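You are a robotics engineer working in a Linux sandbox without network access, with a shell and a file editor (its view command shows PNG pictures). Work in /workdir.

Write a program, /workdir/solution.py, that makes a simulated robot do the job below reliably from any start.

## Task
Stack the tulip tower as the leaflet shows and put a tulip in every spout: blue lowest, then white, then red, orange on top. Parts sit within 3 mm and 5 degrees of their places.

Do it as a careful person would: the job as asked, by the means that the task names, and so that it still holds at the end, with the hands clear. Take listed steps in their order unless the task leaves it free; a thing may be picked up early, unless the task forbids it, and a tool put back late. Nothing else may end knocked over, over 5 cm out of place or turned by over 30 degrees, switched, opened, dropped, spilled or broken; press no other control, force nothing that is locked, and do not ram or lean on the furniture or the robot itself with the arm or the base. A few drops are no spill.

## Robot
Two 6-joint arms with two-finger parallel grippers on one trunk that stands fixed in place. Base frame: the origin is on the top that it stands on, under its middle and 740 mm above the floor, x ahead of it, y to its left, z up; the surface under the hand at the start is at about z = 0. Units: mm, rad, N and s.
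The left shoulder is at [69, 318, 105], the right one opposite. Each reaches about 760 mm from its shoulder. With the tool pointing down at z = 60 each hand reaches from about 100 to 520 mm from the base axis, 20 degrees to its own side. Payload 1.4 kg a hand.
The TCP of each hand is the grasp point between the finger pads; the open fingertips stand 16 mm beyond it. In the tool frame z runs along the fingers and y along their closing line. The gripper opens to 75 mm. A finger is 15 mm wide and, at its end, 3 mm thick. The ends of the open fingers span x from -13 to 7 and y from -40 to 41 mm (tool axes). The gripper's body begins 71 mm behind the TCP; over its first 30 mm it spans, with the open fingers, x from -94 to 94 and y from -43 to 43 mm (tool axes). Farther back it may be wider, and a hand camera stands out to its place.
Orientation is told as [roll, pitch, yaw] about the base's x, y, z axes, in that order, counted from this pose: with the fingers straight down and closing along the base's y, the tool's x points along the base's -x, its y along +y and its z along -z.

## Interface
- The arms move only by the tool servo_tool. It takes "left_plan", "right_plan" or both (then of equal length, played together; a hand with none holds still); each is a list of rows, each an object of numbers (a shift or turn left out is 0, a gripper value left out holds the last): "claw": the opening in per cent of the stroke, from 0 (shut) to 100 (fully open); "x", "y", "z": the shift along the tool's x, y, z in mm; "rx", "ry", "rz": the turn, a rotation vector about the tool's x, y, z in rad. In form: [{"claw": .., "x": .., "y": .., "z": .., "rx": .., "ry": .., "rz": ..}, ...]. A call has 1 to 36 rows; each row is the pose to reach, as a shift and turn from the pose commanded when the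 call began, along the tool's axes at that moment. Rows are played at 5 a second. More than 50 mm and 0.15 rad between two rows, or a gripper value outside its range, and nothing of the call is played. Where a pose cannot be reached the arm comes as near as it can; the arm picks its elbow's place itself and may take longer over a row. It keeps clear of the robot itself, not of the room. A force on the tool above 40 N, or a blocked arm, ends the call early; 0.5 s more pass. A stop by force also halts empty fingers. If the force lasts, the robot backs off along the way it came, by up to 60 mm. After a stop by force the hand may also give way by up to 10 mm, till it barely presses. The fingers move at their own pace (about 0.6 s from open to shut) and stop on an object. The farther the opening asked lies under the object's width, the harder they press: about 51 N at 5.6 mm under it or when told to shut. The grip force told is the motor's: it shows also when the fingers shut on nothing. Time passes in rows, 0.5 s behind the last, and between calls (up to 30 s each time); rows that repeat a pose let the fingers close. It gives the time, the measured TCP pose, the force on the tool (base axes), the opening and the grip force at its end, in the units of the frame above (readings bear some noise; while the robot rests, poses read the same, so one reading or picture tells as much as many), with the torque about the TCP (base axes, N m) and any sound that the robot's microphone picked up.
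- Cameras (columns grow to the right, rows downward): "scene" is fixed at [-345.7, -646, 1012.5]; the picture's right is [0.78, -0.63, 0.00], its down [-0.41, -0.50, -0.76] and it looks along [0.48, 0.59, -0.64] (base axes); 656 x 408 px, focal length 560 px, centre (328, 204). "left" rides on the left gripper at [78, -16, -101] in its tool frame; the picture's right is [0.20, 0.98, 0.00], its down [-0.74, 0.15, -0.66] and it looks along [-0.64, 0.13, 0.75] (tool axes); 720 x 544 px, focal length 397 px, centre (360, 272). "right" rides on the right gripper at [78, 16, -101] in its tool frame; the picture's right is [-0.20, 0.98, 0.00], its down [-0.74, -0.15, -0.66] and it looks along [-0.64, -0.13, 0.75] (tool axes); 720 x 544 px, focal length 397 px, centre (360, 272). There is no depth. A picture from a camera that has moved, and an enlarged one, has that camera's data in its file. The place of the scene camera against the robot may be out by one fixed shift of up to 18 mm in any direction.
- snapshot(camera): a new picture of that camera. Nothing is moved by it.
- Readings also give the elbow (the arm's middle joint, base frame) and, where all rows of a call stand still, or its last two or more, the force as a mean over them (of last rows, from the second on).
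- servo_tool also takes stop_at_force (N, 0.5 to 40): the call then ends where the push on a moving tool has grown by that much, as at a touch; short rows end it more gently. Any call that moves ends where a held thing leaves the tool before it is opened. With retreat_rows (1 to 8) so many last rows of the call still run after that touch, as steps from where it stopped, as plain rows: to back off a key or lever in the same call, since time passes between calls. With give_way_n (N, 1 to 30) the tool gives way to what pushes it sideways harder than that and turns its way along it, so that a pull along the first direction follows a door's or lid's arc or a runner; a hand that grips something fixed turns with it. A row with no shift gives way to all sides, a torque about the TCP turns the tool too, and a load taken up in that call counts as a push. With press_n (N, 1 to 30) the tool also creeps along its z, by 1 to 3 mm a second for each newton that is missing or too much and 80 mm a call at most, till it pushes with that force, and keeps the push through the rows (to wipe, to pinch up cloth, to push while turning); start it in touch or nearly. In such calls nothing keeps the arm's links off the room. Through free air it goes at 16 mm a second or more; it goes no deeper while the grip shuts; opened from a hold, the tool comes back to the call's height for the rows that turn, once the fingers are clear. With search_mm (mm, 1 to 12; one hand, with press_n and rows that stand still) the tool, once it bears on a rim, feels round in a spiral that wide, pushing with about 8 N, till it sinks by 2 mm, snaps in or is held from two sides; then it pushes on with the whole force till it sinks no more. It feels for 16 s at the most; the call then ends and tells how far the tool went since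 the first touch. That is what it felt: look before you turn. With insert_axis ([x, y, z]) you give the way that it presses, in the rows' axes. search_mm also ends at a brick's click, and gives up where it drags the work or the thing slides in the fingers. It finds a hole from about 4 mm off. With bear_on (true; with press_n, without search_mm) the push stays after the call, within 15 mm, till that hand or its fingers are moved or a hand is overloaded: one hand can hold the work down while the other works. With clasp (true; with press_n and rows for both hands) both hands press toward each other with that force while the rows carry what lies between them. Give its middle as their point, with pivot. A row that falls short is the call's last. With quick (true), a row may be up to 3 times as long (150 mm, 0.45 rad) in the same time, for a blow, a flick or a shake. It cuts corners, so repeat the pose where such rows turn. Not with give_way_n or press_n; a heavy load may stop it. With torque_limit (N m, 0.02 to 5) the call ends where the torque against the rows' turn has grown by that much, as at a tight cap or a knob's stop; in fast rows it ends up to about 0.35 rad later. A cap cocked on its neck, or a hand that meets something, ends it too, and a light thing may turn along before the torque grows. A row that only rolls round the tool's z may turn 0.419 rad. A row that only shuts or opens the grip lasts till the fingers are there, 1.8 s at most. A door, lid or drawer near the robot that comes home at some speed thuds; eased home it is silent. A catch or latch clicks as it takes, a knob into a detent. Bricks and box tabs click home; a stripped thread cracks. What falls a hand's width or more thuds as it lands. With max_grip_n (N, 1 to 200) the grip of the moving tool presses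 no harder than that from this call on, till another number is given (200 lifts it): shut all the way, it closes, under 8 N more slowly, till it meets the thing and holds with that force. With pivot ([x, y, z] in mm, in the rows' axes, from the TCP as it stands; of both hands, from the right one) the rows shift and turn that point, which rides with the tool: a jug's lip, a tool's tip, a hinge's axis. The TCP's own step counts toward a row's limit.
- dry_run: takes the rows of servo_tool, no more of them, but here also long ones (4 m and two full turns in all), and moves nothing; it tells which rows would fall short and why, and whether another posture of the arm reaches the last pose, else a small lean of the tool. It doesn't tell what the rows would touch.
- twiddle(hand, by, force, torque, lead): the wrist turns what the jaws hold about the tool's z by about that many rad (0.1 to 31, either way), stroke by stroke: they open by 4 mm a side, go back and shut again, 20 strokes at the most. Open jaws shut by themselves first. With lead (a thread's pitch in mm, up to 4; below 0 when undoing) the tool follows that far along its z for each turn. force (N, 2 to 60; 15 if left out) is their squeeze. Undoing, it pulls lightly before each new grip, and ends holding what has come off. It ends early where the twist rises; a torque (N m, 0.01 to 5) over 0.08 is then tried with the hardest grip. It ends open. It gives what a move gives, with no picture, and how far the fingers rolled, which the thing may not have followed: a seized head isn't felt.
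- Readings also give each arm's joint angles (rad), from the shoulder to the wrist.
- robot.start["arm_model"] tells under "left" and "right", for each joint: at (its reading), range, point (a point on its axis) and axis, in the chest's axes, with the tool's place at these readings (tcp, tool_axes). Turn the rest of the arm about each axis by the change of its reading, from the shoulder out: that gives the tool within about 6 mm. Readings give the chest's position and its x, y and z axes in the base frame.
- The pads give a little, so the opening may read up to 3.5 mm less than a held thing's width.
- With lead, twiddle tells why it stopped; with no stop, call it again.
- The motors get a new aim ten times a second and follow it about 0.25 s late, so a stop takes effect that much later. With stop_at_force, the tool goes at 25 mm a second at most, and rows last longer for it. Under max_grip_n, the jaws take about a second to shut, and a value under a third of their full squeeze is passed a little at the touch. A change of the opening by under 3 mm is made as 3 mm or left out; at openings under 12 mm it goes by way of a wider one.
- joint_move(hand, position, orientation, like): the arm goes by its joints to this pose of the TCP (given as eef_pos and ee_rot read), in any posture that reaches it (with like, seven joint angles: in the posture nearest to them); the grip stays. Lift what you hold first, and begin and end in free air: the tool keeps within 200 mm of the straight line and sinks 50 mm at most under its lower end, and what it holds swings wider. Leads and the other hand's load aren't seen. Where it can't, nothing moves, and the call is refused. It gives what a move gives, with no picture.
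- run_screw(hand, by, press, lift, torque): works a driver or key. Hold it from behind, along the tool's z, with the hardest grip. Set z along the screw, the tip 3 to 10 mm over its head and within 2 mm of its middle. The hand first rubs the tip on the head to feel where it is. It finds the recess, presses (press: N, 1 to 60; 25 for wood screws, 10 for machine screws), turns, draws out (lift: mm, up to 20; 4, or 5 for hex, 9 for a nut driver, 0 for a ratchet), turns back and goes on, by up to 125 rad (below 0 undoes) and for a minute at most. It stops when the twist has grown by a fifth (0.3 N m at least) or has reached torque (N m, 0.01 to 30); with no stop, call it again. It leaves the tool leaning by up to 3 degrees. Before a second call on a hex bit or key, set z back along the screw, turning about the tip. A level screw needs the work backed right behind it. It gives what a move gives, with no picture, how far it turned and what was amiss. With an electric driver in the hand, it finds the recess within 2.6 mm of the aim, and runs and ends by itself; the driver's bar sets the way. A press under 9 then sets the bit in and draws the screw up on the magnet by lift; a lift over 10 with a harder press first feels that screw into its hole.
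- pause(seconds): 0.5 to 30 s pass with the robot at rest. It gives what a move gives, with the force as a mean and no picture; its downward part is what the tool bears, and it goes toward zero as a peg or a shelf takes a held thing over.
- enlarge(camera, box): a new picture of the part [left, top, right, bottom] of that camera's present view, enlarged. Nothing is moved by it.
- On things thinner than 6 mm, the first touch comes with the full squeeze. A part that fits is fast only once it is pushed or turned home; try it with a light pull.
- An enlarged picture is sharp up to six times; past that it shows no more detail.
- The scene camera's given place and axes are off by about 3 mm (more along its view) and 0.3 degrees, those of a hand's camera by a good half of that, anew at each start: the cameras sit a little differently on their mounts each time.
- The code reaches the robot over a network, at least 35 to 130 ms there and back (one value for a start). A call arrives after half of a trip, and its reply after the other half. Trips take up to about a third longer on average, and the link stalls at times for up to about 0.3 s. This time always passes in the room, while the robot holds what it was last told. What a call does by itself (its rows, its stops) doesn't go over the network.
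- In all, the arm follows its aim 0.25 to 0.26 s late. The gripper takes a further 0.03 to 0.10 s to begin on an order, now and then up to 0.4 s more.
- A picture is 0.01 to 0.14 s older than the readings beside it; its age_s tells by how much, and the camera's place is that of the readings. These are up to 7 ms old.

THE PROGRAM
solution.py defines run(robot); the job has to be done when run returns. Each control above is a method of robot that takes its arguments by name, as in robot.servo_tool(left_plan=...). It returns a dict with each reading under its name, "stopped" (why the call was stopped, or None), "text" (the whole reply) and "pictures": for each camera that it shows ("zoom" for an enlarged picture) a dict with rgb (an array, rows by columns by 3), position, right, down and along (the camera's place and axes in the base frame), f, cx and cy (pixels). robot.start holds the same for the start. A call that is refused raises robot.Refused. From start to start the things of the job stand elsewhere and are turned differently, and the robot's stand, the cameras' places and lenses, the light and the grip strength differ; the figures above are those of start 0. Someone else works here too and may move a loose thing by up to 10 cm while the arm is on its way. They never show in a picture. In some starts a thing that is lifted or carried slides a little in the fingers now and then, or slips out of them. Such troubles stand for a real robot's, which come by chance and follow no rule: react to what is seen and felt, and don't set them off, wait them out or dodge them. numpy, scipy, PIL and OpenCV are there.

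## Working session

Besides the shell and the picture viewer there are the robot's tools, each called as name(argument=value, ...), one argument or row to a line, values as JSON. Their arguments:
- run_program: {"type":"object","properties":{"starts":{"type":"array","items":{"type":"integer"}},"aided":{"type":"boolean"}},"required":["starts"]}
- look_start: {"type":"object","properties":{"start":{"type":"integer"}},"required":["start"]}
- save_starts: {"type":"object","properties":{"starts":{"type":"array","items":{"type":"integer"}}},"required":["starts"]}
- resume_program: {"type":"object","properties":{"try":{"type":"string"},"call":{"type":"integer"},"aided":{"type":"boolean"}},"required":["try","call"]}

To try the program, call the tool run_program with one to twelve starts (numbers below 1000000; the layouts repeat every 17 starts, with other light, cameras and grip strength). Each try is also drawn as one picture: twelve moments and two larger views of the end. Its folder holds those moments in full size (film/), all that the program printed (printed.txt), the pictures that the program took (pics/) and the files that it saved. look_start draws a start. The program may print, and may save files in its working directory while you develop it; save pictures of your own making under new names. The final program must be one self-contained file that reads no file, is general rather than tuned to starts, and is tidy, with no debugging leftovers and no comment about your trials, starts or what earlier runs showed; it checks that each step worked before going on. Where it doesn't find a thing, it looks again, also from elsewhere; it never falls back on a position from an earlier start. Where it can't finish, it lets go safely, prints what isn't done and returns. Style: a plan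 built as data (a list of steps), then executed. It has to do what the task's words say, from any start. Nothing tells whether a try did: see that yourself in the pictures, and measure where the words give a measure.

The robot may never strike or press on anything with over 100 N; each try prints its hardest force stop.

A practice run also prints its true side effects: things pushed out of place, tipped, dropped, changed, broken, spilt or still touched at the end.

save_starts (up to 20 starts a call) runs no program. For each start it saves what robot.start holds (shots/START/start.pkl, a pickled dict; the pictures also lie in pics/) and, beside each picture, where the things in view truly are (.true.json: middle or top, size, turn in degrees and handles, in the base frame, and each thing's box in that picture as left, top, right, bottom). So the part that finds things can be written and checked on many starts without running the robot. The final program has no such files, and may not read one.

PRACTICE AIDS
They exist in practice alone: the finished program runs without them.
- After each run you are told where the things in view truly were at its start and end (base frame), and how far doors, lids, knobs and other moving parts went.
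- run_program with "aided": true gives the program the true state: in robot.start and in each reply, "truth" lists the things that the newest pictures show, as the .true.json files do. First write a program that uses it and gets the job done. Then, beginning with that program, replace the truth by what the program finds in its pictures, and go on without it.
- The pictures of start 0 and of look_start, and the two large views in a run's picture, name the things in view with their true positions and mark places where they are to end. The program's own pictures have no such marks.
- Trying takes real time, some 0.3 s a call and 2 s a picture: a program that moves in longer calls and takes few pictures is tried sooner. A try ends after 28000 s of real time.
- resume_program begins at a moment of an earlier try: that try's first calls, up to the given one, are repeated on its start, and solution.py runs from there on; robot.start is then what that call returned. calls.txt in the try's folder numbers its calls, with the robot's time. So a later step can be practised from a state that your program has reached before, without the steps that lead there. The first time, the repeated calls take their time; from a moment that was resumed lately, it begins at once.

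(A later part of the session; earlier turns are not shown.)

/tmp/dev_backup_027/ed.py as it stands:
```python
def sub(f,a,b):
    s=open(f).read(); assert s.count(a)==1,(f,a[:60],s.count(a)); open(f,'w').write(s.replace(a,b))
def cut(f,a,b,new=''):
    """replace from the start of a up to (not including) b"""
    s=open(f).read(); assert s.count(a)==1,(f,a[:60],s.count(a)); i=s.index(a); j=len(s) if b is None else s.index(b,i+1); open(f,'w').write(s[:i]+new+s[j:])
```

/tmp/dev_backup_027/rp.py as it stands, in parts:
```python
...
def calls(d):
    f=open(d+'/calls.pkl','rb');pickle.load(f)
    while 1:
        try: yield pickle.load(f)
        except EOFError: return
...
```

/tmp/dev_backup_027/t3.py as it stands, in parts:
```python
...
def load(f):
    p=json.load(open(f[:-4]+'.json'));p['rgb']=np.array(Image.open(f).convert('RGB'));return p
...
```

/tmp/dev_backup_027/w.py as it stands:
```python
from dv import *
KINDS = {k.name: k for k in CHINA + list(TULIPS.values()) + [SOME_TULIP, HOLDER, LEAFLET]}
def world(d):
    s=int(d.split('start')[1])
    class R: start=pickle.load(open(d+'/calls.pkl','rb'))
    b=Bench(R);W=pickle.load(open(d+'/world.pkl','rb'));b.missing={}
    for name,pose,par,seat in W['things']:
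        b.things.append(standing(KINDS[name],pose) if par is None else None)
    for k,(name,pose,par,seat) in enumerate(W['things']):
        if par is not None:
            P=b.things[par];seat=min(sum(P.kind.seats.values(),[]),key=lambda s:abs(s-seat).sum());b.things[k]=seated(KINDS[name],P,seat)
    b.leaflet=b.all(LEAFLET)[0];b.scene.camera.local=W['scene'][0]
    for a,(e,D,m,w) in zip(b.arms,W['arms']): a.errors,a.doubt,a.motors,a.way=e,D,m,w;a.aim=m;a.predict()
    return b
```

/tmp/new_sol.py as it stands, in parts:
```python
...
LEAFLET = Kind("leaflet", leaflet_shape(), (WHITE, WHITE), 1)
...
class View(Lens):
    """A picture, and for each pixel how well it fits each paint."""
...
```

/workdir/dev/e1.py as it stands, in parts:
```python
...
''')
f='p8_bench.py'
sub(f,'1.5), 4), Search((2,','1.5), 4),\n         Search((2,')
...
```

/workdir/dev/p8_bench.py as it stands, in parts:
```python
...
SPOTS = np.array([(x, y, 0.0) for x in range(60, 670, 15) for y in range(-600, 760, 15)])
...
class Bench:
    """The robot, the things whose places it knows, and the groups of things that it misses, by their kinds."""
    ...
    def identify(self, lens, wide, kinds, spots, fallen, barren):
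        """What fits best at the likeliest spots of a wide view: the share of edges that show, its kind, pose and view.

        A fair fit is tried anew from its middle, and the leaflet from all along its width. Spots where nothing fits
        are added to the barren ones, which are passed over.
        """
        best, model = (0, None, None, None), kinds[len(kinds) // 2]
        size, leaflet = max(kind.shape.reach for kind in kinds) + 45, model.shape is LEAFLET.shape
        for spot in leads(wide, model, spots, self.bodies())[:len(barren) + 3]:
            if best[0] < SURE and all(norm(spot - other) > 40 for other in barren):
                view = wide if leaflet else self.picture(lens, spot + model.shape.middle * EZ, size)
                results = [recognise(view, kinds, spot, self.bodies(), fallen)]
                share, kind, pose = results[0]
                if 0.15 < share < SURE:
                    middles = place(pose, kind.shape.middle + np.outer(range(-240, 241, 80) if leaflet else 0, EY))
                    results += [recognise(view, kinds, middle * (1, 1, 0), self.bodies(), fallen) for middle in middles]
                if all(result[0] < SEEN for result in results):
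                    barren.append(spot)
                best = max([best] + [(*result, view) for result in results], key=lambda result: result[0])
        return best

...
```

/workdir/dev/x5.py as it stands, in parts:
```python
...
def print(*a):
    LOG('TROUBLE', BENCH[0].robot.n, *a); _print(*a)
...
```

run_program(
  starts=[291,297,262,257,279,283,287,289,292,296,300,301],
)

```text
start 291: the program ran to its end; ended at 672 s after 204 calls; force stops 0; side effects: none; picture: runs/037_start291/film.png
truly, at the start (base frame, mm): large tower tier middle [151.0, 444.0, 29.0], turned -150.0 degrees; medium tower tier middle [435.0, 570.0, 29.0], turned 47.0 degrees; small tower tier middle [438.0, 201.0, 29.0], turned -93.0 degrees; tower spire middle [383.0, -60.0, 35.0], turned -61.0 degrees; blue wooden tulip middle [183.0, 621.0, 66.0], turned -93.0 degrees; blue wooden tulip middle [263.0, 13.0, 66.0], turned -84.0 degrees; blue wooden tulip middle [273.0, 571.0, 66.0], turned -93.0 degrees; blue wooden tulip middle [222.0, -37.0, 66.0], turned -84.0 degrees; white wooden tulip middle [227.0, 573.0, 66.0], turned -93.0 degrees; white wooden tulip middle [171.0, 3.0, 66.0], turned -84.0 degrees; white wooden tulip middle [321.0, 615.0, 66.0], turned -93.0 degrees; white wooden tulip middle [313.0, -28.0, 66.0], turned -84.0 degrees; red wooden tulip middle [275.0, 617.0, 66.0], turned -93.0 degrees; red wooden tulip middle [171.0, -43.0, 66.0], turned -84.0 degrees; red wooden tulip middle [217.0, 8.0, 66.0], turned -84.0 degrees; orange wooden tulip middle [303.0, 18.0, 66.0], turned -84.0 degrees
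truly, at the end (base frame, mm): large tower tier middle [151.0, 444.0, 29.0], turned -150.0 degrees; medium tower tier middle [435.0, 570.0, 29.0], turned 47.0 degrees; small tower tier middle [438.0, 201.0, 29.0], turned -93.0 degrees; blue wooden tulip middle [183.0, 621.0, 66.0], turned -93.0 degrees; blue wooden tulip middle [263.0, 13.0, 66.0], turned -84.0 degrees; blue wooden tulip middle [273.0, 571.0, 66.0], turned -93.0 degrees; blue wooden tulip middle [222.0, -37.0, 66.0], turned -84.0 degrees; white wooden tulip middle [227.0, 573.0, 66.0], turned -93.0 degrees; white wooden tulip middle [171.0, 3.0, 66.0], turned -84.0 degrees; white wooden tulip middle [321.0, 615.0, 66.0], turned -93.0 degrees; white wooden tulip middle [313.0, -28.0, 66.0], turned -84.0 degrees; red wooden tulip middle [275.0, 617.0, 66.0], turned -93.0 degrees; red wooden tulip middle [171.0, -43.0, 66.0], turned -84.0 degrees; red wooden tulip middle [319.0, 569.0, 66.0], turned -93.0 degrees; red wooden tulip middle [217.0, 8.0, 66.0], turned -84.0 degrees; orange wooden tulip middle [303.0, 18.0, 66.0], turned -84.0 degrees

start 297: the program did not end by itself; ended at 208 s after 78 calls; force stops 0; side effects: none; picture: runs/037_start297/film.png
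truly, at the start (base frame, mm): large tower tier middle [414.0, 108.0, 29.0], turned 171.0 degrees; medium tower tier middle [441.0, 420.0, 29.0], turned -82.0 degrees; small tower tier middle [198.0, 298.0, 29.0], turned 164.0 degrees; blue wooden tulip middle [175.0, 540.0, 66.0], turned -109.0 degrees; blue wooden tulip middle [256.0, 45.0, 66.0], turned -79.0 degrees; blue wooden tulip middle [247.0, 467.0, 66.0], turned -109.0 degrees; blue wooden tulip middle [220.0, -9.0, 66.0], turned -79.0 degrees; white wooden tulip middle [203.0, 482.0, 66.0], turned -109.0 degrees; white wooden tulip middle [165.0, 27.0, 66.0], turned -79.0 degrees; white wooden tulip middle [305.0, 496.0, 66.0], turned -109.0 degrees; white wooden tulip middle [310.0, 9.0, 66.0], turned -79.0 degrees; red wooden tulip middle [262.0, 510.0, 66.0], turned -109.0 degrees; red wooden tulip middle [170.0, -19.0, 66.0], turned -79.0 degrees; red wooden tulip middle [291.0, 452.0, 66.0], turned -109.0 degrees; red wooden tulip middle [211.0, 36.0, 66.0], turned -79.0 degrees; orange wooden tulip middle [296.0, 54.0, 66.0], turned -79.0 degrees
truly, at the end (base frame, mm): large tower tier middle [414.0, 108.0, 29.0], turned 171.0 degrees; medium tower tier middle [441.0, 420.0, 29.0], turned -82.0 degrees; small tower tier middle [198.0, 298.0, 29.0], turned 164.0 degrees; tower spire middle [172.0, 197.0, 35.0], turned -1.0 degrees; blue wooden tulip middle [175.0, 540.0, 66.0], turned -109.0 degrees; blue wooden tulip middle [256.0, 45.0, 66.0], turned -79.0 degrees; blue wooden tulip middle [247.0, 467.0, 66.0], turned -109.0 degrees; blue wooden tulip middle [220.0, -9.0, 66.0], turned -79.0 degrees; white wooden tulip middle [203.0, 482.0, 66.0], turned -109.0 degrees; white wooden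 tulip middle [165.0, 27.0, 66.0], turned -79.0 degrees; white wooden tulip middle [305.0, 496.0, 66.0], turned -109.0 degrees; white wooden tulip middle [310.0, 9.0, 66.0], turned -79.0 degrees; red wooden tulip middle [262.0, 510.0, 66.0], turned -109.0 degrees; red wooden tulip middle [170.0, -19.0, 66.0], turned -79.0 degrees; red wooden tulip middle [291.0, 452.0, 66.0], turned -109.0 degrees; red wooden tulip middle [211.0, 36.0, 66.0], turned -79.0 degrees

start 262: the program ran to its end; ended at 488 s after 126 calls; force stops 0; side effects: none; picture: runs/037_start262/film.png
truly, at the start (base frame, mm): large tower tier middle [193.0, 143.0, 29.0], turned -20.0 degrees; medium tower tier middle [229.0, 457.0, 29.0], turned 39.0 degrees; small tower tier middle [114.0, 457.0, 31.0], turned -137.0 degrees; tower spire middle [122.0, -141.0, 35.0], turned -133.0 degrees; blue wooden tulip middle [129.0, 626.0, 66.0], turned -97.0 degrees; blue wooden tulip middle [306.0, 10.0, 66.0], turned -91.0 degrees; blue wooden tulip middle [214.0, 569.0, 66.0], turned -97.0 degrees; blue wooden tulip middle [259.0, -35.0, 66.0], turned -91.0 degrees; white wooden tulip middle [169.0, 575.0, 66.0], turned -97.0 degrees; white wooden tulip middle [214.0, 12.0, 66.0], turned -91.0 degrees; white wooden tulip middle [266.0, 609.0, 66.0], turned -97.0 degrees; white wooden tulip middle [351.0, -36.0, 66.0], turned -91.0 degrees; red wooden tulip middle [220.0, 615.0, 66.0], turned -97.0 degrees; red wooden tulip middle [208.0, -34.0, 66.0], turned -91.0 degrees; red wooden tulip middle [260.0, 563.0, 66.0], turned -97.0 degrees; red wooden tulip middle [260.0, 11.0, 66.0], turned -91.0 degrees
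truly, at the end (base frame, mm): large tower tier middle [193.0, 143.0, 29.0], turned -20.0 degrees; medium tower tier middle [229.0, 457.0, 29.0], turned 39.0 degrees; small tower tier middle [114.0, 457.0, 31.0], turned -137.0 degrees; tower spire middle [122.0, -141.0, 35.0], turned -133.0 degrees; blue wooden tulip middle [129.0, 626.0, 66.0], turned -97.0 degrees; blue wooden tulip middle [306.0, 10.0, 66.0], turned -91.0 degrees; blue wooden tulip middle [214.0, 569.0, 66.0], turned -97.0 degrees; blue wooden tulip middle [259.0, -35.0, 66.0], turned -91.0 degrees; white wooden tulip middle [169.0, 575.0, 66.0], turned -97.0 degrees; white wooden tulip middle [214.0, 12.0, 66.0], turned -91.0 degrees; white wooden tulip middle [266.0, 609.0, 66.0], turned -97.0 degrees; white wooden tulip middle [351.0, -36.0, 66.0], turned -91.0 degrees; red wooden tulip middle [220.0, 615.0, 66.0], turned -97.0 degrees; red wooden tulip middle [208.0, -34.0, 66.0], turned -91.0 degrees; red wooden tulip middle [260.0, 563.0, 66.0], turned -97.0 degrees; red wooden tulip middle [260.0, 11.0, 66.0], turned -91.0 degrees

start 257: the program ran to its end; ended at 778 s after 270 calls; force stops 0; side effects: none; picture: runs/037_start257/film.png
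truly, at the start (base frame, mm): large tower tier middle [151.0, 444.0, 29.0], turned -150.0 degrees; medium tower tier middle [435.0, 570.0, 29.0], turned 47.0 degrees; small tower tier middle [438.0, 201.0, 29.0], turned -93.0 degrees; blue wooden tulip middle [183.0, 621.0, 66.0], turned -93.0 degrees; blue wooden tulip middle [263.0, 13.0, 66.0], turned -84.0 degrees; blue wooden tulip middle [273.0, 571.0, 66.0], turned -93.0 degrees; blue wooden tulip middle [222.0, -37.0, 66.0], turned -84.0 degrees; white wooden tulip middle [227.0, 573.0, 66.0], turned -93.0 degrees; white wooden tulip middle [171.0, 3.0, 66.0], turned -84.0 degrees; white wooden tulip middle [321.0, 615.0, 66.0], turned -93.0 degrees; white wooden tulip middle [313.0, -28.0, 66.0], turned -84.0 degrees; red wooden tulip middle [275.0, 617.0, 66.0], turned -93.0 degrees; red wooden tulip middle [171.0, -43.0, 66.0], turned -84.0 degrees; red wooden tulip middle [319.0, 569.0, 66.0], turned -93.0 degrees; red wooden tulip middle [217.0, 8.0, 66.0], turned -84.0 degrees; orange wooden tulip middle [303.0, 18.0, 66.0], turned -84.0 degrees
truly, at the end (base frame, mm): large tower tier middle [151.0, 444.0, 29.0], turned -150.0 degrees; medium tower tier middle [435.0, 570.0, 29.0], turned 47.0 degrees; small tower tier middle [438.0, 201.0, 29.0], turned -93.0 degrees; tower spire middle [383.0, -60.0, 35.0], turned -61.0 degrees; blue wooden tulip middle [183.0, 621.0, 66.0], turned -93.0 degrees; blue wooden tulip middle [263.0, 13.0, 66.0], turned -84.0 degrees; blue wooden tulip middle [273.0, 571.0, 66.0], turned -93.0 degrees; blue wooden tulip middle [222.0, -37.0, 66.0], turned -84.0 degrees; white wooden tulip middle [227.0, 573.0, 66.0], turned -93.0 degrees; white wooden tulip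 middle [171.0, 3.0, 66.0], turned -84.0 degrees; white wooden tulip middle [321.0, 615.0, 66.0], turned -93.0 degrees; white wooden tulip middle [313.0, -28.0, 66.0], turned -84.0 degrees; red wooden tulip middle [275.0, 617.0, 66.0], turned -93.0 degrees; red wooden tulip middle [171.0, -43.0, 66.0], turned -84.0 degrees; red wooden tulip middle [319.0, 569.0, 66.0], turned -93.0 degrees; red wooden tulip middle [217.0, 8.0, 66.0], turned -84.0 degrees

start 279: the program ran to its end; ended at 258 s after 81 calls; force stops 0; side effects: none; picture: runs/037_start279/film.png
truly, at the start (base frame, mm): large tower tier middle [193.0, 143.0, 29.0], turned -20.0 degrees; medium tower tier middle [229.0, 457.0, 29.0], turned 39.0 degrees; small tower tier middle [114.0, 457.0, 31.0], turned -137.0 degrees; tower spire middle [122.0, -141.0, 35.0], turned -133.0 degrees; blue wooden tulip middle [129.0, 626.0, 66.0], turned -97.0 degrees; blue wooden tulip middle [306.0, 10.0, 66.0], turned -91.0 degrees; blue wooden tulip middle [214.0, 569.0, 66.0], turned -97.0 degrees; blue wooden tulip middle [259.0, -35.0, 66.0], turned -91.0 degrees; white wooden tulip middle [169.0, 575.0, 66.0], turned -97.0 degrees; white wooden tulip middle [214.0, 12.0, 66.0], turned -91.0 degrees; white wooden tulip middle [266.0, 609.0, 66.0], turned -97.0 degrees; white wooden tulip middle [351.0, -36.0, 66.0], turned -91.0 degrees; red wooden tulip middle [220.0, 615.0, 66.0], turned -97.0 degrees; red wooden tulip middle [208.0, -34.0, 66.0], turned -91.0 degrees; red wooden tulip middle [260.0, 563.0, 66.0], turned -97.0 degrees; red wooden tulip middle [260.0, 11.0, 66.0], turned -91.0 degrees
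truly, at the end (base frame, mm): large tower tier middle [193.0, 143.0, 29.0], turned -20.0 degrees; medium tower tier middle [229.0, 457.0, 29.0], turned 39.0 degrees; small tower tier middle [114.0, 457.0, 31.0], turned -137.0 degrees; tower spire middle [122.0, -141.0, 35.0], turned -133.0 degrees; blue wooden tulip middle [129.0, 626.0, 66.0], turned -97.0 degrees; blue wooden tulip middle [306.0, 10.0, 66.0], turned -91.0 degrees; blue wooden tulip middle [214.0, 569.0, 66.0], turned -97.0 degrees; blue wooden tulip middle [259.0, -35.0, 66.0], turned -91.0 degrees; white wooden tulip middle [169.0, 575.0, 66.0], turned -97.0 degrees; white wooden tulip middle [214.0, 12.0, 66.0], turned -91.0 degrees; white wooden tulip middle [266.0, 609.0, 66.0], turned -97.0 degrees; white wooden tulip middle [351.0, -36.0, 66.0], turned -91.0 degrees; red wooden tulip middle [220.0, 615.0, 66.0], turned -97.0 degrees; red wooden tulip middle [208.0, -34.0, 66.0], turned -91.0 degrees; red wooden tulip middle [260.0, 563.0, 66.0], turned -97.0 degrees; red wooden tulip middle [260.0, 11.0, 66.0], turned -91.0 degrees

start 283: the program ran to its end; ended at 344 s after 117 calls; force stops 0; side effects: none; picture: runs/037_start283/film.png
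truly, at the start (base frame, mm): large tower tier middle [183.0, -41.0, 29.0], turned -93.0 degrees; medium tower tier middle [339.0, 197.0, 29.0], turned 2.0 degrees; small tower tier middle [163.0, 119.0, 29.0], turned -69.0 degrees; tower spire middle [457.0, -58.0, 35.0], turned 78.0 degrees; blue wooden tulip middle [323.0, 407.0, 66.0], turned -85.0 degrees; blue wooden tulip middle [457.0, -225.0, 66.0], turned -121.0 degrees; blue wooden tulip middle [419.0, 369.0, 66.0], turned -85.0 degrees; blue wooden tulip middle [389.0, -238.0, 65.0], turned -122.0 degrees; white wooden tulip middle [373.0, 365.0, 66.0], turned -85.0 degrees; white wooden tulip middle [378.0, -178.0, 66.0], turned -121.0 degrees; white wooden tulip middle [461.0, 419.0, 66.0], turned -85.0 degrees; white wooden tulip middle [473.0, -288.0, 66.0], turned -121.0 degrees; red wooden tulip middle [415.0, 415.0, 66.0], turned -85.0 degrees; red wooden tulip middle [350.0, -215.0, 66.0], turned -121.0 degrees; red wooden tulip middle [465.0, 373.0, 66.0], turned -85.0 degrees; red wooden tulip middle [418.0, -202.0, 66.0], turned -121.0 degrees
truly, at the end (base frame, mm): large tower tier middle [183.0, -41.0, 29.0], turned -93.0 degrees; medium tower tier middle [339.0, 197.0, 29.0], turned 2.0 degrees; small tower tier middle [163.0, 119.0, 29.0], turned -69.0 degrees; tower spire middle [457.0, -58.0, 35.0], turned 78.0 degrees; blue wooden tulip middle [323.0, 407.0, 66.0], turned -85.0 degrees; blue wooden tulip middle [457.0, -225.0, 66.0], turned -121.0 degrees; blue wooden tulip middle [419.0, 369.0, 66.0], turned -85.0 degrees; blue wooden tulip middle [389.0, -238.0, 65.0], turned -122.0 degrees; white wooden tulip middle [373.0, 365.0, 66.0], turned -85.0 degrees; white wooden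 tulip middle [378.0, -178.0, 66.0], turned -121.0 degrees; white wooden tulip middle [461.0, 419.0, 66.0], turned -85.0 degrees; white wooden tulip middle [473.0, -288.0, 66.0], turned -121.0 degrees; red wooden tulip middle [415.0, 415.0, 66.0], turned -85.0 degrees; red wooden tulip middle [350.0, -215.0, 66.0], turned -121.0 degrees; red wooden tulip middle [465.0, 373.0, 66.0], turned -85.0 degrees; red wooden tulip middle [418.0, -202.0, 66.0], turned -121.0 degrees

start 287: the program ran to its end; ended at 348 s after 114 calls; force stops 0; side effects: none; picture: runs/037_start287/film.png
truly, at the start (base frame, mm): large tower tier middle [224.0, -104.0, 29.0], turned -26.0 degrees; medium tower tier middle [441.0, 396.0, 29.0], turned -141.0 degrees; small tower tier middle [203.0, 270.0, 29.0], turned 44.0 degrees; tower spire middle [219.0, 70.0, 35.0], turned 165.0 degrees; blue wooden tulip middle [171.0, 538.0, 66.0], turned -127.0 degrees; blue wooden tulip middle [423.0, 78.0, 66.0], turned -58.0 degrees; blue wooden tulip middle [217.0, 446.0, 66.0], turned -127.0 degrees; blue wooden tulip middle [409.0, 15.0, 66.0], turned -58.0 degrees; white wooden tulip middle [180.0, 474.0, 66.0], turned -127.0 degrees; white wooden tulip middle [345.0, 29.0, 66.0], turned -58.0 degrees; white wooden tulip middle [281.0, 455.0, 66.0], turned -127.0 degrees; white wooden tulip middle [486.0, 64.0, 66.0], turned -58.0 degrees; red wooden tulip middle [245.0, 483.0, 66.0], turned -127.0 degrees; red wooden tulip middle [366.0, -13.0, 66.0], turned -58.0 degrees; red wooden tulip middle [254.0, 418.0, 66.0], turned -127.0 degrees; red wooden tulip middle [384.0, 53.0, 66.0], turned -58.0 degrees
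truly, at the end (base frame, mm): large tower tier middle [224.0, -104.0, 29.0], turned -26.0 degrees; medium tower tier middle [441.0, 396.0, 29.0], turned -141.0 degrees; small tower tier middle [203.0, 270.0, 29.0], turned 44.0 degrees; tower spire middle [219.0, 70.0, 35.0], turned 165.0 degrees; blue wooden tulip middle [171.0, 538.0, 66.0], turned -127.0 degrees; blue wooden tulip middle [423.0, 78.0, 66.0], turned -58.0 degrees; blue wooden tulip middle [217.0, 446.0, 66.0], turned -127.0 degrees; blue wooden tulip middle [409.0, 15.0, 66.0], turned -58.0 degrees; white wooden tulip middle [180.0, 474.0, 66.0], turned -127.0 degrees; white wooden tulip middle [345.0, 29.0, 66.0], turned -58.0 degrees; white wooden tulip middle [281.0, 455.0, 66.0], turned -127.0 degrees; white wooden tulip middle [486.0, 64.0, 66.0], turned -58.0 degrees; red wooden tulip middle [245.0, 483.0, 66.0], turned -127.0 degrees; red wooden tulip middle [366.0, -13.0, 66.0], turned -58.0 degrees; red wooden tulip middle [254.0, 418.0, 66.0], turned -127.0 degrees; red wooden tulip middle [384.0, 53.0, 66.0], turned -58.0 degrees

start 289: the program ran to its end; ended at 351 s after 110 calls; force stops 0; side effects: none; picture: runs/037_start289/film.png
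truly, at the start (base frame, mm): large tower tier middle [140.0, 34.0, 29.0], turned -172.0 degrees; medium tower tier middle [432.0, 218.0, 29.0], turned -9.0 degrees; small tower tier middle [513.0, 347.0, 29.0], turned -11.0 degrees; tower spire middle [331.0, 260.0, 35.0], turned 34.0 degrees; blue wooden tulip middle [198.0, 406.0, 66.0], turned -60.0 degrees; blue wooden tulip middle [273.0, -85.0, 66.0], turned -77.0 degrees; blue wooden tulip middle [301.0, 412.0, 66.0], turned -60.0 degrees; blue wooden tulip middle [238.0, -140.0, 66.0], turned -77.0 degrees; white wooden tulip middle [261.0, 389.0, 66.0], turned -60.0 degrees; white wooden tulip middle [183.0, -105.0, 66.0], turned -77.0 degrees; white wooden tulip middle [318.0, 475.0, 66.0], turned -60.0 degrees; white wooden tulip middle [328.0, -119.0, 66.0], turned -77.0 degrees; red wooden tulip middle [278.0, 452.0, 66.0], turned -60.0 degrees; red wooden tulip middle [189.0, -151.0, 66.0], turned -77.0 degrees; red wooden tulip middle [341.0, 435.0, 66.0], turned -60.0 degrees; red wooden tulip middle [228.0, -95.0, 66.0], turned -77.0 degrees
truly, at the end (base frame, mm): large tower tier middle [140.0, 34.0, 29.0], turned -172.0 degrees; medium tower tier middle [432.0, 218.0, 29.0], turned -9.0 degrees; small tower tier middle [513.0, 347.0, 29.0], turned -11.0 degrees; tower spire middle [331.0, 260.0, 35.0], turned 34.0 degrees; blue wooden tulip middle [198.0, 406.0, 66.0], turned -60.0 degrees; blue wooden tulip middle [273.0, -85.0, 66.0], turned -77.0 degrees; blue wooden tulip middle [301.0, 412.0, 66.0], turned -60.0 degrees; blue wooden tulip middle [238.0, -140.0, 66.0], turned -77.0 degrees; white wooden tulip middle [261.0, 389.0, 66.0], turned -60.0 degrees; white wooden tulip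 middle [183.0, -105.0, 66.0], turned -77.0 degrees; white wooden tulip middle [318.0, 475.0, 66.0], turned -60.0 degrees; white wooden tulip middle [328.0, -119.0, 66.0], turned -77.0 degrees; red wooden tulip middle [278.0, 452.0, 66.0], turned -60.0 degrees; red wooden tulip middle [341.0, 435.0, 66.0], turned -60.0 degrees; red wooden tulip middle [228.0, -95.0, 66.0], turned -77.0 degrees; orange wooden tulip middle [313.0, -75.0, 66.0], turned -77.0 degrees

start 292: the program ran to its end; ended at 356 s after 122 calls; force stops 0; side effects: none; picture: runs/037_start292/film.png
truly, at the start (base frame, mm): large tower tier middle [140.0, -95.0, 29.0], turned -122.0 degrees; medium tower tier middle [328.0, 232.0, 29.0], turned 179.0 degrees; small tower tier middle [136.0, 143.0, 29.0], turned 65.0 degrees; tower spire middle [502.0, 113.0, 35.0], turned -123.0 degrees; blue wooden tulip middle [280.0, 400.0, 66.0], turned -78.0 degrees; blue wooden tulip middle [368.0, -307.0, 66.0], turned -119.0 degrees; blue wooden tulip middle [379.0, 374.0, 66.0], turned -78.0 degrees; blue wooden tulip middle [305.0, -325.0, 66.0], turned -119.0 degrees; white wooden tulip middle [334.0, 365.0, 66.0], turned -78.0 degrees; white wooden tulip middle [287.0, -263.0, 66.0], turned -119.0 degrees; white wooden tulip middle [415.0, 429.0, 66.0], turned -78.0 degrees; white wooden tulip middle [386.0, -370.0, 66.0], turned -119.0 degrees; red wooden tulip middle [370.0, 420.0, 66.0], turned -78.0 degrees; red wooden tulip middle [261.0, -300.0, 66.0], turned -119.0 degrees; red wooden tulip middle [424.0, 384.0, 66.0], turned -78.0 degrees; red wooden tulip middle [328.0, -285.0, 66.0], turned -119.0 degrees
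truly, at the end (base frame, mm): large tower tier middle [140.0, -95.0, 29.0], turned -122.0 degrees; medium tower tier middle [328.0, 232.0, 29.0], turned 179.0 degrees; small tower tier middle [136.0, 143.0, 29.0], turned 65.0 degrees; blue wooden tulip middle [280.0, 400.0, 66.0], turned -78.0 degrees; blue wooden tulip middle [368.0, -307.0, 66.0], turned -119.0 degrees; blue wooden tulip middle [379.0, 374.0, 66.0], turned -78.0 degrees; blue wooden tulip middle [305.0, -325.0, 66.0], turned -119.0 degrees; white wooden tulip middle [334.0, 365.0, 66.0], turned -78.0 degrees; white wooden tulip middle [287.0, -263.0, 66.0], turned -119.0 degrees; white wooden tulip middle [415.0, 429.0, 66.0], turned -78.0 degrees; white wooden tulip middle [386.0, -370.0, 66.0], turned -119.0 degrees; red wooden tulip middle [370.0, 420.0, 66.0], turned -78.0 degrees; red wooden tulip middle [261.0, -300.0, 66.0], turned -119.0 degrees; red wooden tulip middle [424.0, 384.0, 66.0], turned -78.0 degrees; red wooden tulip middle [328.0, -285.0, 66.0], turned -119.0 degrees; orange wooden tulip middle [404.0, -327.0, 66.0], turned -119.0 degrees

start 296: the program ran to its end; ended at 371 s after 126 calls; force stops 0; side effects: none; picture: runs/037_start296/film.png
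truly, at the start (base frame, mm): large tower tier middle [193.0, 143.0, 29.0], turned -20.0 degrees; medium tower tier middle [229.0, 457.0, 29.0], turned 39.0 degrees; small tower tier middle [114.0, 457.0, 31.0], turned -137.0 degrees; tower spire middle [122.0, -141.0, 35.0], turned -133.0 degrees; blue wooden tulip middle [129.0, 626.0, 66.0], turned -97.0 degrees; blue wooden tulip middle [306.0, 10.0, 66.0], turned -91.0 degrees; blue wooden tulip middle [214.0, 569.0, 66.0], turned -97.0 degrees; blue wooden tulip middle [259.0, -35.0, 66.0], turned -91.0 degrees; white wooden tulip middle [169.0, 575.0, 66.0], turned -97.0 degrees; white wooden tulip middle [214.0, 12.0, 66.0], turned -91.0 degrees; white wooden tulip middle [266.0, 609.0, 66.0], turned -97.0 degrees; white wooden tulip middle [351.0, -36.0, 66.0], turned -91.0 degrees; red wooden tulip middle [220.0, 615.0, 66.0], turned -97.0 degrees; red wooden tulip middle [208.0, -34.0, 66.0], turned -91.0 degrees; red wooden tulip middle [260.0, 563.0, 66.0], turned -97.0 degrees; red wooden tulip middle [260.0, 11.0, 66.0], turned -91.0 degrees
truly, at the end (base frame, mm): large tower tier middle [193.0, 143.0, 29.0], turned -20.0 degrees; medium tower tier middle [229.0, 457.0, 29.0], turned 39.0 degrees; small tower tier middle [114.0, 457.0, 31.0], turned -137.0 degrees; tower spire middle [122.0, -141.0, 35.0], turned -133.0 degrees; blue wooden tulip middle [129.0, 626.0, 66.0], turned -97.0 degrees; blue wooden tulip middle [306.0, 10.0, 66.0], turned -91.0 degrees; blue wooden tulip middle [214.0, 569.0, 66.0], turned -97.0 degrees; blue wooden tulip middle [259.0, -35.0, 66.0], turned -91.0 degrees; white wooden tulip middle [169.0, 575.0, 66.0], turned -97.0 degrees; white wooden tulip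 middle [214.0, 12.0, 66.0], turned -91.0 degrees; white wooden tulip middle [266.0, 609.0, 66.0], turned -97.0 degrees; white wooden tulip middle [351.0, -36.0, 66.0], turned -91.0 degrees; red wooden tulip middle [220.0, 615.0, 66.0], turned -97.0 degrees; red wooden tulip middle [208.0, -34.0, 66.0], turned -91.0 degrees; red wooden tulip middle [260.0, 563.0, 66.0], turned -97.0 degrees; red wooden tulip middle [260.0, 11.0, 66.0], turned -91.0 degrees

start 300: the program ran to its end; ended at 311 s after 105 calls; force stops 0; side effects: none; picture: runs/037_start300/film.png
truly, at the start (base frame, mm): large tower tier middle [183.0, -41.0, 29.0], turned -93.0 degrees; medium tower tier middle [339.0, 197.0, 29.0], turned 2.0 degrees; small tower tier middle [163.0, 119.0, 29.0], turned -69.0 degrees; tower spire middle [457.0, -58.0, 35.0], turned 78.0 degrees; blue wooden tulip middle [323.0, 407.0, 66.0], turned -85.0 degrees; blue wooden tulip middle [457.0, -225.0, 66.0], turned -121.0 degrees; blue wooden tulip middle [419.0, 369.0, 66.0], turned -85.0 degrees; blue wooden tulip middle [389.0, -238.0, 66.0], turned -122.0 degrees; white wooden tulip middle [373.0, 365.0, 66.0], turned -85.0 degrees; white wooden tulip middle [378.0, -178.0, 66.0], turned -121.0 degrees; white wooden tulip middle [461.0, 419.0, 66.0], turned -85.0 degrees; white wooden tulip middle [473.0, -288.0, 66.0], turned -121.0 degrees; red wooden tulip middle [415.0, 415.0, 66.0], turned -85.0 degrees; red wooden tulip middle [350.0, -215.0, 66.0], turned -121.0 degrees; red wooden tulip middle [465.0, 373.0, 66.0], turned -85.0 degrees; red wooden tulip middle [418.0, -202.0, 66.0], turned -121.0 degrees
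truly, at the end (base frame, mm): large tower tier middle [183.0, -41.0, 29.0], turned -93.0 degrees; medium tower tier middle [339.0, 197.0, 29.0], turned 2.0 degrees; small tower tier middle [163.0, 119.0, 29.0], turned -69.0 degrees; tower spire middle [457.0, -58.0, 35.0], turned 78.0 degrees; blue wooden tulip middle [323.0, 407.0, 66.0], turned -85.0 degrees; blue wooden tulip middle [457.0, -225.0, 66.0], turned -121.0 degrees; blue wooden tulip middle [419.0, 369.0, 66.0], turned -85.0 degrees; blue wooden tulip middle [389.0, -238.0, 66.0], turned -122.0 degrees; white wooden tulip middle [373.0, 365.0, 66.0], turned -85.0 degrees; white wooden tulip middle [378.0, -178.0, 66.0], turned -121.0 degrees; white wooden tulip middle [461.0, 419.0, 66.0], turned -85.0 degrees; white wooden tulip middle [473.0, -288.0, 66.0], turned -121.0 degrees; red wooden tulip middle [415.0, 415.0, 66.0], turned -85.0 degrees; red wooden tulip middle [350.0, -215.0, 66.0], turned -121.0 degrees; red wooden tulip middle [465.0, 373.0, 66.0], turned -85.0 degrees; red wooden tulip middle [418.0, -202.0, 66.0], turned -121.0 degrees

start 301: the program ran to its end; ended at 280 s after 100 calls; force stops 0; side effects: none; picture: runs/037_start301/film.png
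truly, at the start (base frame, mm): large tower tier middle [191.0, 144.0, 29.0], turned 2.0 degrees; medium tower tier middle [487.0, 447.0, 29.0], turned -9.0 degrees; small tower tier middle [500.0, 298.0, 29.0], turned 61.0 degrees; tower spire middle [265.0, 40.0, 35.0], turned 154.0 degrees; blue wooden tulip middle [167.0, 450.0, 66.0], turned -74.0 degrees; blue wooden tulip middle [308.0, -125.0, 66.0], turned -99.0 degrees; blue wooden tulip middle [268.0, 431.0, 66.0], turned -74.0 degrees; blue wooden tulip middle [255.0, -163.0, 66.0], turned -99.0 degrees; white wooden tulip middle [224.0, 418.0, 66.0], turned -74.0 degrees; white wooden tulip middle [217.0, -110.0, 66.0], turned -99.0 degrees; white wooden tulip middle [299.0, 488.0, 66.0], turned -74.0 degrees; white wooden tulip middle [346.0, -177.0, 66.0], turned -99.0 degrees; red wooden tulip middle [255.0, 475.0, 66.0], turned -74.0 degrees; red wooden tulip middle [205.0, -155.0, 66.0], turned -99.0 degrees; red wooden tulip middle [312.0, 444.0, 66.0], turned -74.0 degrees; red wooden tulip middle [263.0, -117.0, 66.0], turned -99.0 degrees
truly, at the end (base frame, mm): large tower tier middle [191.0, 144.0, 29.0], turned 2.0 degrees; medium tower tier middle [487.0, 447.0, 29.0], turned -9.0 degrees; small tower tier middle [500.0, 298.0, 29.0], turned 61.0 degrees; blue wooden tulip middle [167.0, 450.0, 66.0], turned -74.0 degrees; blue wooden tulip middle [308.0, -125.0, 66.0], turned -99.0 degrees; blue wooden tulip middle [268.0, 431.0, 66.0], turned -74.0 degrees; blue wooden tulip middle [255.0, -163.0, 66.0], turned -99.0 degrees; white wooden tulip middle [224.0, 418.0, 66.0], turned -74.0 degrees; white wooden tulip middle [217.0, -110.0, 66.0], turned -99.0 degrees; white wooden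 tulip middle [299.0, 488.0, 66.0], turned -74.0 degrees; white wooden tulip middle [346.0, -177.0, 66.0], turned -99.0 degrees; red wooden tulip middle [255.0, 475.0, 66.0], turned -74.0 degrees; red wooden tulip middle [205.0, -155.0, 66.0], turned -99.0 degrees; red wooden tulip middle [312.0, 444.0, 66.0], turned -74.0 degrees; red wooden tulip middle [263.0, -117.0, 66.0], turned -99.0 degrees; orange wooden tulip middle [349.0, -131.0, 66.0], turned -99.0 degrees
```

```bash
cd /workdir/runs; tail -15 037_start297/printed.txt; for s in 291 297 262 257 279 283 287 289 292 296 300 301; do echo == $s; grep -E "^(BEFORE|THINGS|INJECT|MISS|TROUBLE|END)" 037_start$s/dev.log | cut -c1-300 | sed "s/[(),']//g"; done
```

```text
== 291
BEFORE t=119 [leafl 538 316 1.0 holde 247 596 1.0 holde 241 -8 1.0 small 437 204 1.0 plint 289 302 1.0 spire 384 -55 1.0 large 150 443 1.0 mediu 431 571 1.0] []
INJECT swap small tier medium tier
MISS small tier [417.6 555.7  29.1]
MISS small tier [411.9 553.5  29. ]
MISS small tier [417.1 553.5  29.1]
MISS small tier [412.5 557.7  29. ]
MISS small tier [418.1 552.1  29. ]
MISS small tier [413.  559.5  29. ]
MISS small tier [420.3 555.7  28.7]
MISS small tier [414.3 557.4  29. ]
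THINGS t=671 [leafl 537 314 1.0 holde 247 599 1.0 holde 239 -10 1.0 mediu 440 209 1.0 plint 288 302 1.0 spire 382 -58 1.0 large 150 446 1.0 small 421 563 1.0] []
END cpu 289 real 1530
== 297
BEFORE t=102 [leafl 567 327 1.0 holde 235 492 1.0 holde 242 16 1.0 plint 346 247 1.0 mediu 446 415 1.0 large 419 106 1.0 small 206 294 1.0] [spire]
INJECT swap small tier medium tier
MISS small tier [433.2 430.4  29.1]
MISS medium tier [191.1 310.8  28.9]
== 262
BEFORE t=118 [leafl 421 305 1.0 holde 212 595 1.0 holde 280 -4 1.0 mediu 231 456 1.0 plint 226 305 1.0 spire 129 -140 1.0 large 186 147 1.0 small 132 471 0.7] []
INJECT swap large tier medium tier
MISS large tier [225.5 467.9  29. ]
MISS medium tier [184.9 152.8  29. ]
THINGS t=485 [leafl 420 304 1.0 holde 194 595 1.0 holde 281 -9 1.0 plint 240 302 1.0 spire 123 -138 1.0 small 130 472 0.7 large 194 146 1.0 mediu 229 458 1.0] []
END cpu 193 real 1268
== 257
BEFORE t=103 [leafl 557 328 1.0 holde 249 598 1.0 holde 242 -10 1.0 large 152 448 1.0 plint 291 302 1.0 mediu 435 573 1.0 small 440 204 1.0 spire 384 -58 1.0] []
INJECT swap large tier medium tier
MISS medium tier [144.6 436.2  29. ]
MISS medium tier [144.2 438.8  29. ]
MISS medium tier [143.7 441.9  29. ]
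MISS medium tier [137.5 437.9  29. ]
MISS medium tier [143.8 441.6  29. ]
MISS medium tier [148.9 433.4  29. ]
MISS medium tier [143. 441.  29.]
MISS medium tier [139.3 437.7  29. ]
MISS medium tier [145.7 441.8  29. ]
MISS medium tier [141.4 431.8  29. ]
MISS medium tier [145.4 441.7  29. ]
MISS medium tier [145.1 441.4  29. ]
THINGS t=770 [leafl 558 330 1.0 holde 250 598 1.0 holde 242 -8 1.0 plint 291 304 1.0 large 439 575 1.0 small 440 206 1.0 spire 387 -59 1.0 mediu 158 443 1.0] []
END cpu 413 real 1754
== 279
BEFORE t=120 [leafl 419 306 1.0 holde 199 594 1.0 holde 287 -8 1.0 mediu 234 458 1.0 plint 246 302 1.0 large 200 146 1.0 spire 130 -137 1.0 small 136 471 0.7] []
THINGS t=253 [leafl 418 306 1.0 holde 197 595 1.0 holde 286 -8 1.0 mediu 233 459 1.0 plint 245 302 1.0 large 199 146 1.0 spire 129 -136 1.0 small 134 472 0.7] []
END cpu 149 real 962
== 283
BEFORE t=90 [leafl 557 65 1.0 holde 390 388 1.0 holde 422 -231 1.0 large 182 -41 1.0 mediu 337 196 1.0 small 163 119 1.0 plint 338 50 1.0 spire 455 -56 1.0] []
INJECT swap small tier medium tier
MISS small tier [336.3 200.4  29. ]
MISS medium tier [163.6 121.7  29.1]
THINGS t=340 [leafl 556 64 1.0 holde 389 389 1.0 holde 421 -232 1.0 large 181 -42 1.0 plint 337 49 1.0 spire 454 -59 1.0 small 161 118 1.0 mediu 336 196 1.0] []
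END cpu 201 real 1163
== 287
BEFORE t=92 [leafl 586 287 1.0 holde 410 47 1.0 holde 207 478 1.0 large 221 -102 1.0 plint 335 250 1.0 mediu 433 392 1.0 small 200 269 1.0 spire 215 71 1.0] []
INJECT swap small tier medium tier
MISS small tier [435.5 388.5  29. ]
MISS medium tier [202.4 267.5  29. ]
THINGS t=345 [leafl 585 287 1.0 holde 407 45 1.0 holde 206 477 1.0 large 219 -101 1.0 plint 333 251 1.0 spire 213 70 1.0 mediu 436 393 1.0 small 198 270 1.0] []
END cpu 190 real 1160
== 289
BEFORE t=108 [leafl 535 42 1.0 holde 269 415 1.0 holde 254 -114 1.0 large 142 32 1.0 mediu 433 215 1.0 plint 291 147 1.0 small 514 343 1.0 spire 332 257 1.0] []
INJECT swap small tier medium tier
MISS small tier [423.1 204.8  28.9]
MISS medium tier [505.9 340.1  29. ]
THINGS t=347 [leafl 535 41 1.0 holde 270 415 1.0 holde 255 -115 1.0 large 142 31 1.0 plint 291 147 1.0 spire 332 257 1.0 mediu 432 214 1.0 small 513 343 1.0] []
END cpu 196 real 1192
== 292
BEFORE t=116 [leafl 603 170 1.0 holde 334 -312 1.0 holde 346 393 1.0 large 139 -95 1.0 small 133 143 1.0 mediu 324 232 1.0 plint 337 50 1.0 spire 499 115 1.0] []
INJECT swap large tier medium tier
MISS medium tier [ 142.  -104.9   29. ]
MISS large tier [330.7 225.4  29. ]
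THINGS t=353 [leafl 597 171 1.0 holde 326 -312 1.0 holde 339 392 1.0 small 127 142 1.0 plint 330 54 1.0 spire 493 116 1.0 large 132 -94 1.0 mediu 317 233 1.0] []
END cpu 197 real 1169
== 296
BEFORE t=105 [leafl 721 830 1.0 holde 200 593 1.0 holde 285 -12 1.0 large 198 143 1.0 mediu 234 456 1.0 plint 245 299 1.0 spire 127 -140 1.0 small 135 470 0.7] []
INJECT swap small tier medium tier
MISS small tier [216.8 464.6  29.1]
MISS medium tier [101.6 470.1  30.2]
THINGS t=367 [leafl 721 831 1.0 holde 200 594 1.0 holde 285 -11 1.0 large 199 144 1.0 plint 246 300 1.0 spire 128 -139 1.0 small 136 471 0.7 mediu 235 457 1.0] []
END cpu 207 real 1201
== 300
BEFORE t=102 [leafl 560 66 1.0 holde 391 391 1.0 holde 423 -229 1.0 large 182 -39 1.0 small 162 120 1.0 plint 338 51 1.0 mediu 337 198 1.0 spire 455 -55 1.0] []
INJECT spire
MISS spire [ 518.6 -329.8   35. ]
THINGS t=307 [leafl 560 65 1.0 holde 390 388 1.0 holde 421 -230 1.0 large 181 -41 1.0 small 162 120 1.0 plint 338 51 1.0 mediu 336 197 1.0 spire 454 -57 1.0] []
END cpu 180 real 1121
== 301
BEFORE t=104 [leafl 585 226 1.0 holde 244 445 1.0 holde 287 -142 1.0 large 198 145 1.0 spire 271 42 1.0 small 505 298 1.0 mediu 491 446 1.0 plint 346 200 1.0] []
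INJECT spire
MISS spire [ 520. -330.   35.]
THINGS t=277 [leafl 584 226 1.0 holde 245 444 1.0 holde 286 -142 1.0 large 197 144 1.0 small 504 299 1.0 mediu 490 447 1.0 plint 344 200 1.0 spire 270 42 1.0] []
END cpu 158 real 1029
```

```bash
cd /workdir/runs; cat 037_start297/printed.txt; tail -8 037_start297/dev.log | cut -c1-200; tail -3 037_start297/calls.txt; ls -la --time-style=full-iso 037_start297 | cut -c30-; dmesg 2>/dev/null | tail -3; free -m; cat /sys/fs/cgroup/memory.max /sys/fs/cgroup/memory.events 2>/dev/null; echo; grep leaflet 037_start296/dev.log | head -30 | cut -c1-120; wc -l /tmp/q8.txt; pgrep -af q8
```

```text
  recognise left [ 660. -420.] 0.11 ('spire', array([ 647.8, -455.2,   16.5]), 90) 3.4s
  recognise left [ 615. -600.] 0.06 ('small tier', array([ 536.3, -407.8,   15.5]), 50) 3.5s
  recognise left [ 585. -540.] 0.09 ('spire', array([ 539.3, -418. ,   18.9]), 91) 3.5s
  fit 17 call 73 r:0.69/725 | tulip:0.10/51 | r [0.4 2.9 7.4] [ 0.4 -0.5  0.2] 0.9s 
  recognise right [450. 465.] 0.69 ('medium tier', array([435.3, 436.2,  -0. ]), 0) 3.6s
  recognise right [195. 330.] 0.67 ('small tier', array([194. , 309.9,  -0.1]), 0) 2.6s
  recognise right [165. 210.] 0.69 ('spire', array([167.9, 209.9,   0.1]), 0) 1.3s
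INSPECT medium tier
76 200.5 s enlarge
77 202.6 s dry_run
78 207.8 s servo_tool

  4096 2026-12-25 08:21:01.399508007 +0000 .
  4096 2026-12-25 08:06:58.711472464 +0000 ..
583793 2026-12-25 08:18:58.787502836 +0000 calls.pkl
  1505 1970-01-01 00:00:00.000000000 +0000 calls.txt
  5745 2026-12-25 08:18:51.751502539 +0000 dev.log
  4096 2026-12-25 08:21:00.999507990 +0000 film
780038 1970-01-01 00:00:00.000000000 +0000 film.png
  4096 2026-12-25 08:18:45.315690004 +0000 pics
     0 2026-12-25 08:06:32.044153938 +0000 printed.txt
124625 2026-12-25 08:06:31.447471314 +0000 solution.py
               total        used        free      shared  buff/cache   available
Mem:            3984         433        3081          13         762        3551
Swap:              0           0           0

  recognise scene [660. 450.] 0.10 ('leaflet', array([688.9, 411.3,   0.2]), 0) 0.3s
  recognise scene [660. 735.] 0.29 ('leaflet', array([691.7, 739.6,   0. ]), 0) 0.3s
  recognise scene [767.1 499.2] 0.19 ('leaflet', array([690.9, 590.9,   0.1]), 0) 0.3s
  recognise scene [767.5 579.2] 0.23 ('leaflet', array([691.3, 660.7,   0. ]), 0) 0.3s
  recognise scene [767.9 659.2] 0.23 ('leaflet', array([691.4, 657.8,  -0. ]), 0) 0.3s
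  recognise scene [768.3 739.2] 0.28 ('leaflet', array([691.6, 721.4,   0. ]), 0) 0.3s
  recognise scene [768.6 819.2] 0.31 ('leaflet', array([691.7, 761.9,   0.1]), 0) 0.3s
  recognise scene [769.  899.2] 0.32 ('leaflet', array([692.2, 843.3,   0. ]), 0) 0.3s
  recognise scene [769.4 979.2] 0.30 ('leaflet', array([692.2, 880. ,   0. ]), 0) 0.3s
  recognise scene [ 660. -120.] 0.24 ('leaflet', array([ 684.4, -114.9,    4.1]), 3) 0.3s
  recognise scene [ 763.7 -355.3] 0.25 ('leaflet', array([ 683. , -289. ,    4.7]), 3) 0.3s
  recognise scene [ 764.7 -275.3] 0.29 ('leaflet', array([ 684. , -174.9,    4.9]), 3) 0.3s
  recognise scene [ 765.6 -195.3] 0.29 ('leaflet', array([ 684.2, -174.3,    4.8]), 3) 0.3s
  recognise scene [ 766.6 -115.3] 0.24 ('leaflet', array([ 685. , -105.8,    4.5]), 2) 0.3s
  recognise scene [767.5 -35.3] 0.24 ('leaflet', array([ 685.1, -105. ,    4.4]), 3) 0.3s
  recognise scene [768.4  44.6] 0.22 ('leaflet', array([685.8, -52.4,   4. ]), 2) 0.3s
  recognise scene [769.4 124.6] 0.22 ('leaflet', array([685.8, -59. ,   4. ]), 2) 0.3s
68 /tmp/q8.txt
```

```bash
cat /tmp/q8.txt | cut -c1-170 | grep -v "\[\]$"; grep -c . /tmp/q8.txt
```

```text
033_start272 3 [322. 263.] 14 [(240, 248, 14)]
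033_start273 3 [470. -95.] 14 [(442, -21, 25), (433, -65, 15), (409, -126, 11), (439, -18, 21)]
033_start274 1 [427. 574.] 14 [(414, 665, 33)]
030_start242 1 [468. 272.] 14 [(500, 261, 36)]
033_start278 0 [175. 170.] 14 [(183, 267, 26)]
033_start263 2 [190. 298.] 14 [(138, 368, 13)]
032_start264 3 [163. 221.] 14 [(136, 260, 10)]
032_start266 3 [453. -53.] 14 [(431, 2, 22), (416, -142, 10)]
032_start267 2 [493. 289.] 14 [(488, 232, 37)]
033_start268 2 [186. 380.] 14 [(157, 348, 19)]
032_start269 2 [206. 193.] 14 [(128, 251, 8)]
032_start269 3 [426.  19.] 14 [(467, 97, 8), (449, 91, 11)]
032_start270 2 [198. 258.] 14 [(153, 273, 12)]
033_start271 2 [522. 593.] 14 [(437, 596, 60), (453, 552, 48)]
68
```

```bash
cd /workdir/runs; for s in 291 257; do echo == $s; sed -n '/INJECT/,$p' 037_start$s/dev.log | grep -E "^(INSPECT|RIVAL|MISS)|fit.*\| (small|mediu|large):" | cut -c1-110 | head -24; done; cd ../dev; cat > /tmp/e.py <<'EOF'
from ed import *
f='p8_bench.py'
sub(f,'[:len(barren) + 3]:','[:None if leaflet else len(barren) + 3]:')
EOF
PYTHONPATH=. python /tmp/e.py; cat > q9.py <<'EOF'
from w import *
import sys
for d in sys.argv[1:]:
    class R: start=pickle.load(open('../runs/'+d+'/calls.pkl','rb'))
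    airy_postures=lambda *a:np.zeros((1,6))
    b=Bench(R);v=View('scene',R.start['pictures']['scene'],b.scene.camera);t=time.process_time()
    s,k,p,_=b.identify(b.scene,v,[LEAFLET],SPOTS,False,[])
    print(int(d.split('start')[1])%17,d,'%.2f'%s,p[:2,3].round(),round(np.degrees(np.arctan2(p[1,0],p[0,0]))),'%.0fs'%(time.process_time()-t),flush=True)
EOF
export OMP_NUM_THREADS=1 OPENBLAS_NUM_THREADS=1; L=$(ls ../runs | grep -E "^(029|030|033|037)" | tac);  timeout 100 python q9.py $(echo "$L" | awk 'NR%2') > /tmp/q6a.txt 2>&1 & timeout 100 python q9.py $(echo "$L" | awk 'NR%2==0') > /tmp/q6b.txt 2>&1; wait; cat /tmp/q6a.txt /tmp/q6b.txt | sort -n
```

```text
== 291
INSPECT medium tier
  fit 6 call 52 l:0.52/305 | mediu:0.30/151 | l [0.3 2.8 2.3] [ 0.2 -0.8  0.4] 0.4s 
  fit 6 call 52 l:0.55/293 | mediu:0.36/150 0.7s AFRESH
  fit 7 call 52 l:0.58/320 | mediu:0.47/150 | l [-0.2 -1.3  4.2] [ 0.4 -0.2 -0.1] | mediu [ 1.   0.2 -0.2] [ 0
RIVAL medium tier None
INSPECT plinth
RIVAL plinth None
INSPECT spire
RIVAL spire None
INSPECT large tier
  fit 12 call 61 l:0.77/573 | small:0.39/66 0.6s 
  fit 13 call 61 l:0.78/576 | large:0.73/68 small:0.41/66 0.6s 
RIVAL large tier None
INSPECT small tier
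  fit 14 call 64 l:0.57/283 | small:0.37/126 | l [-1.3 -0.7 -6.2] [-0.2  0.4 -0.2] 0.4s 
INSPECT small tier
RIVAL small tier medium tier
MISS small tier [417.6 555.7  29.1]
  fit 17 call 72 l:0.74/902 | mediu:0.39/71 | l [ 0.1 -4.5  0.2] [0.3 0.1 0.1] 0.5s 
INSPECT small tier
INSPECT small tier
  fit 20 call 88 l:0.52/122 | small:0.41/72 0.3s 
MISS small tier [411.9 553.5  29. ]
INSPECT small tier
== 257
INSPECT medium tier
INSPECT medium tier
  fit 8 call 48 l:0.73/581 | mediu:0.29/71 0.7s 
  fit 9 call 48 l:0.73/581 | mediu:0.28/71 0.6s 
MISS medium tier [144.6 436.2  29. ]
INSPECT plinth
RIVAL plinth None
INSPECT large tier
RIVAL large tier None
INSPECT small tier
  fit 15 call 58 l:0.73/309 | small:0.79/172 0.3s 
RIVAL small tier None
INSPECT spire
RIVAL spire None
INSPECT medium tier
INSPECT medium tier
MISS medium tier [144.2 438.8  29. ]
INSPECT medium tier
INSPECT medium tier
MISS medium tier [143.7 441.9  29. ]
INSPECT medium tier
RIVAL medium tier large tier
MISS medium tier [137.5 437.9  29. ]
INSPECT medium tier
0 033_start272 0.36 [744. 488.] 0 16s
0 037_start289 0.41 [516.  23.] 2 13s
1 033_start273 0.44 [ 567. -146.] 7 14s
2 033_start274 0.70 [544. 319.] 0 0s
2 037_start257 0.43 [535. 322.] -1 16s
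2 037_start291 0.42 [529. 303.] 1 13s
3 033_start275 0.41 [593. 147.] 0 7s
3 037_start292 0.36 [594. 157.] -2 13s
5 030_start243 0.50 [587. 159.] -2 0s
5 033_start277 0.63 [576. 157.] -2 0s
6 033_start278 0.33 [782. 505.] 0 16s
7 030_start245 0.68 [414. 312.] 9 2s
7 033_start262 0.57 [417. 312.] 10 2s
7 037_start262 0.57 [417. 312.] 10 2s
7 037_start279 0.45 [421. 313.] 10 15s
7 037_start296 0.43 [399. 313.] 9 13s
8 037_start297 0.45 [538. 355.] 1 10s
9 030_start247 0.57 [514.  54.] -6 0s
11 037_start283 0.56 [575.  65.] -4 0s
11 037_start300 0.62 [563.  69.] -4 0s
12 037_start301 0.55 [567. 225.] -1 0s
13 033_start268 0.62 [495. 191.] 5 0s
15 037_start287 0.73 [612. 288.] 0 3s
16 033_start271 0.54 [552. 299.] 3 0s
```

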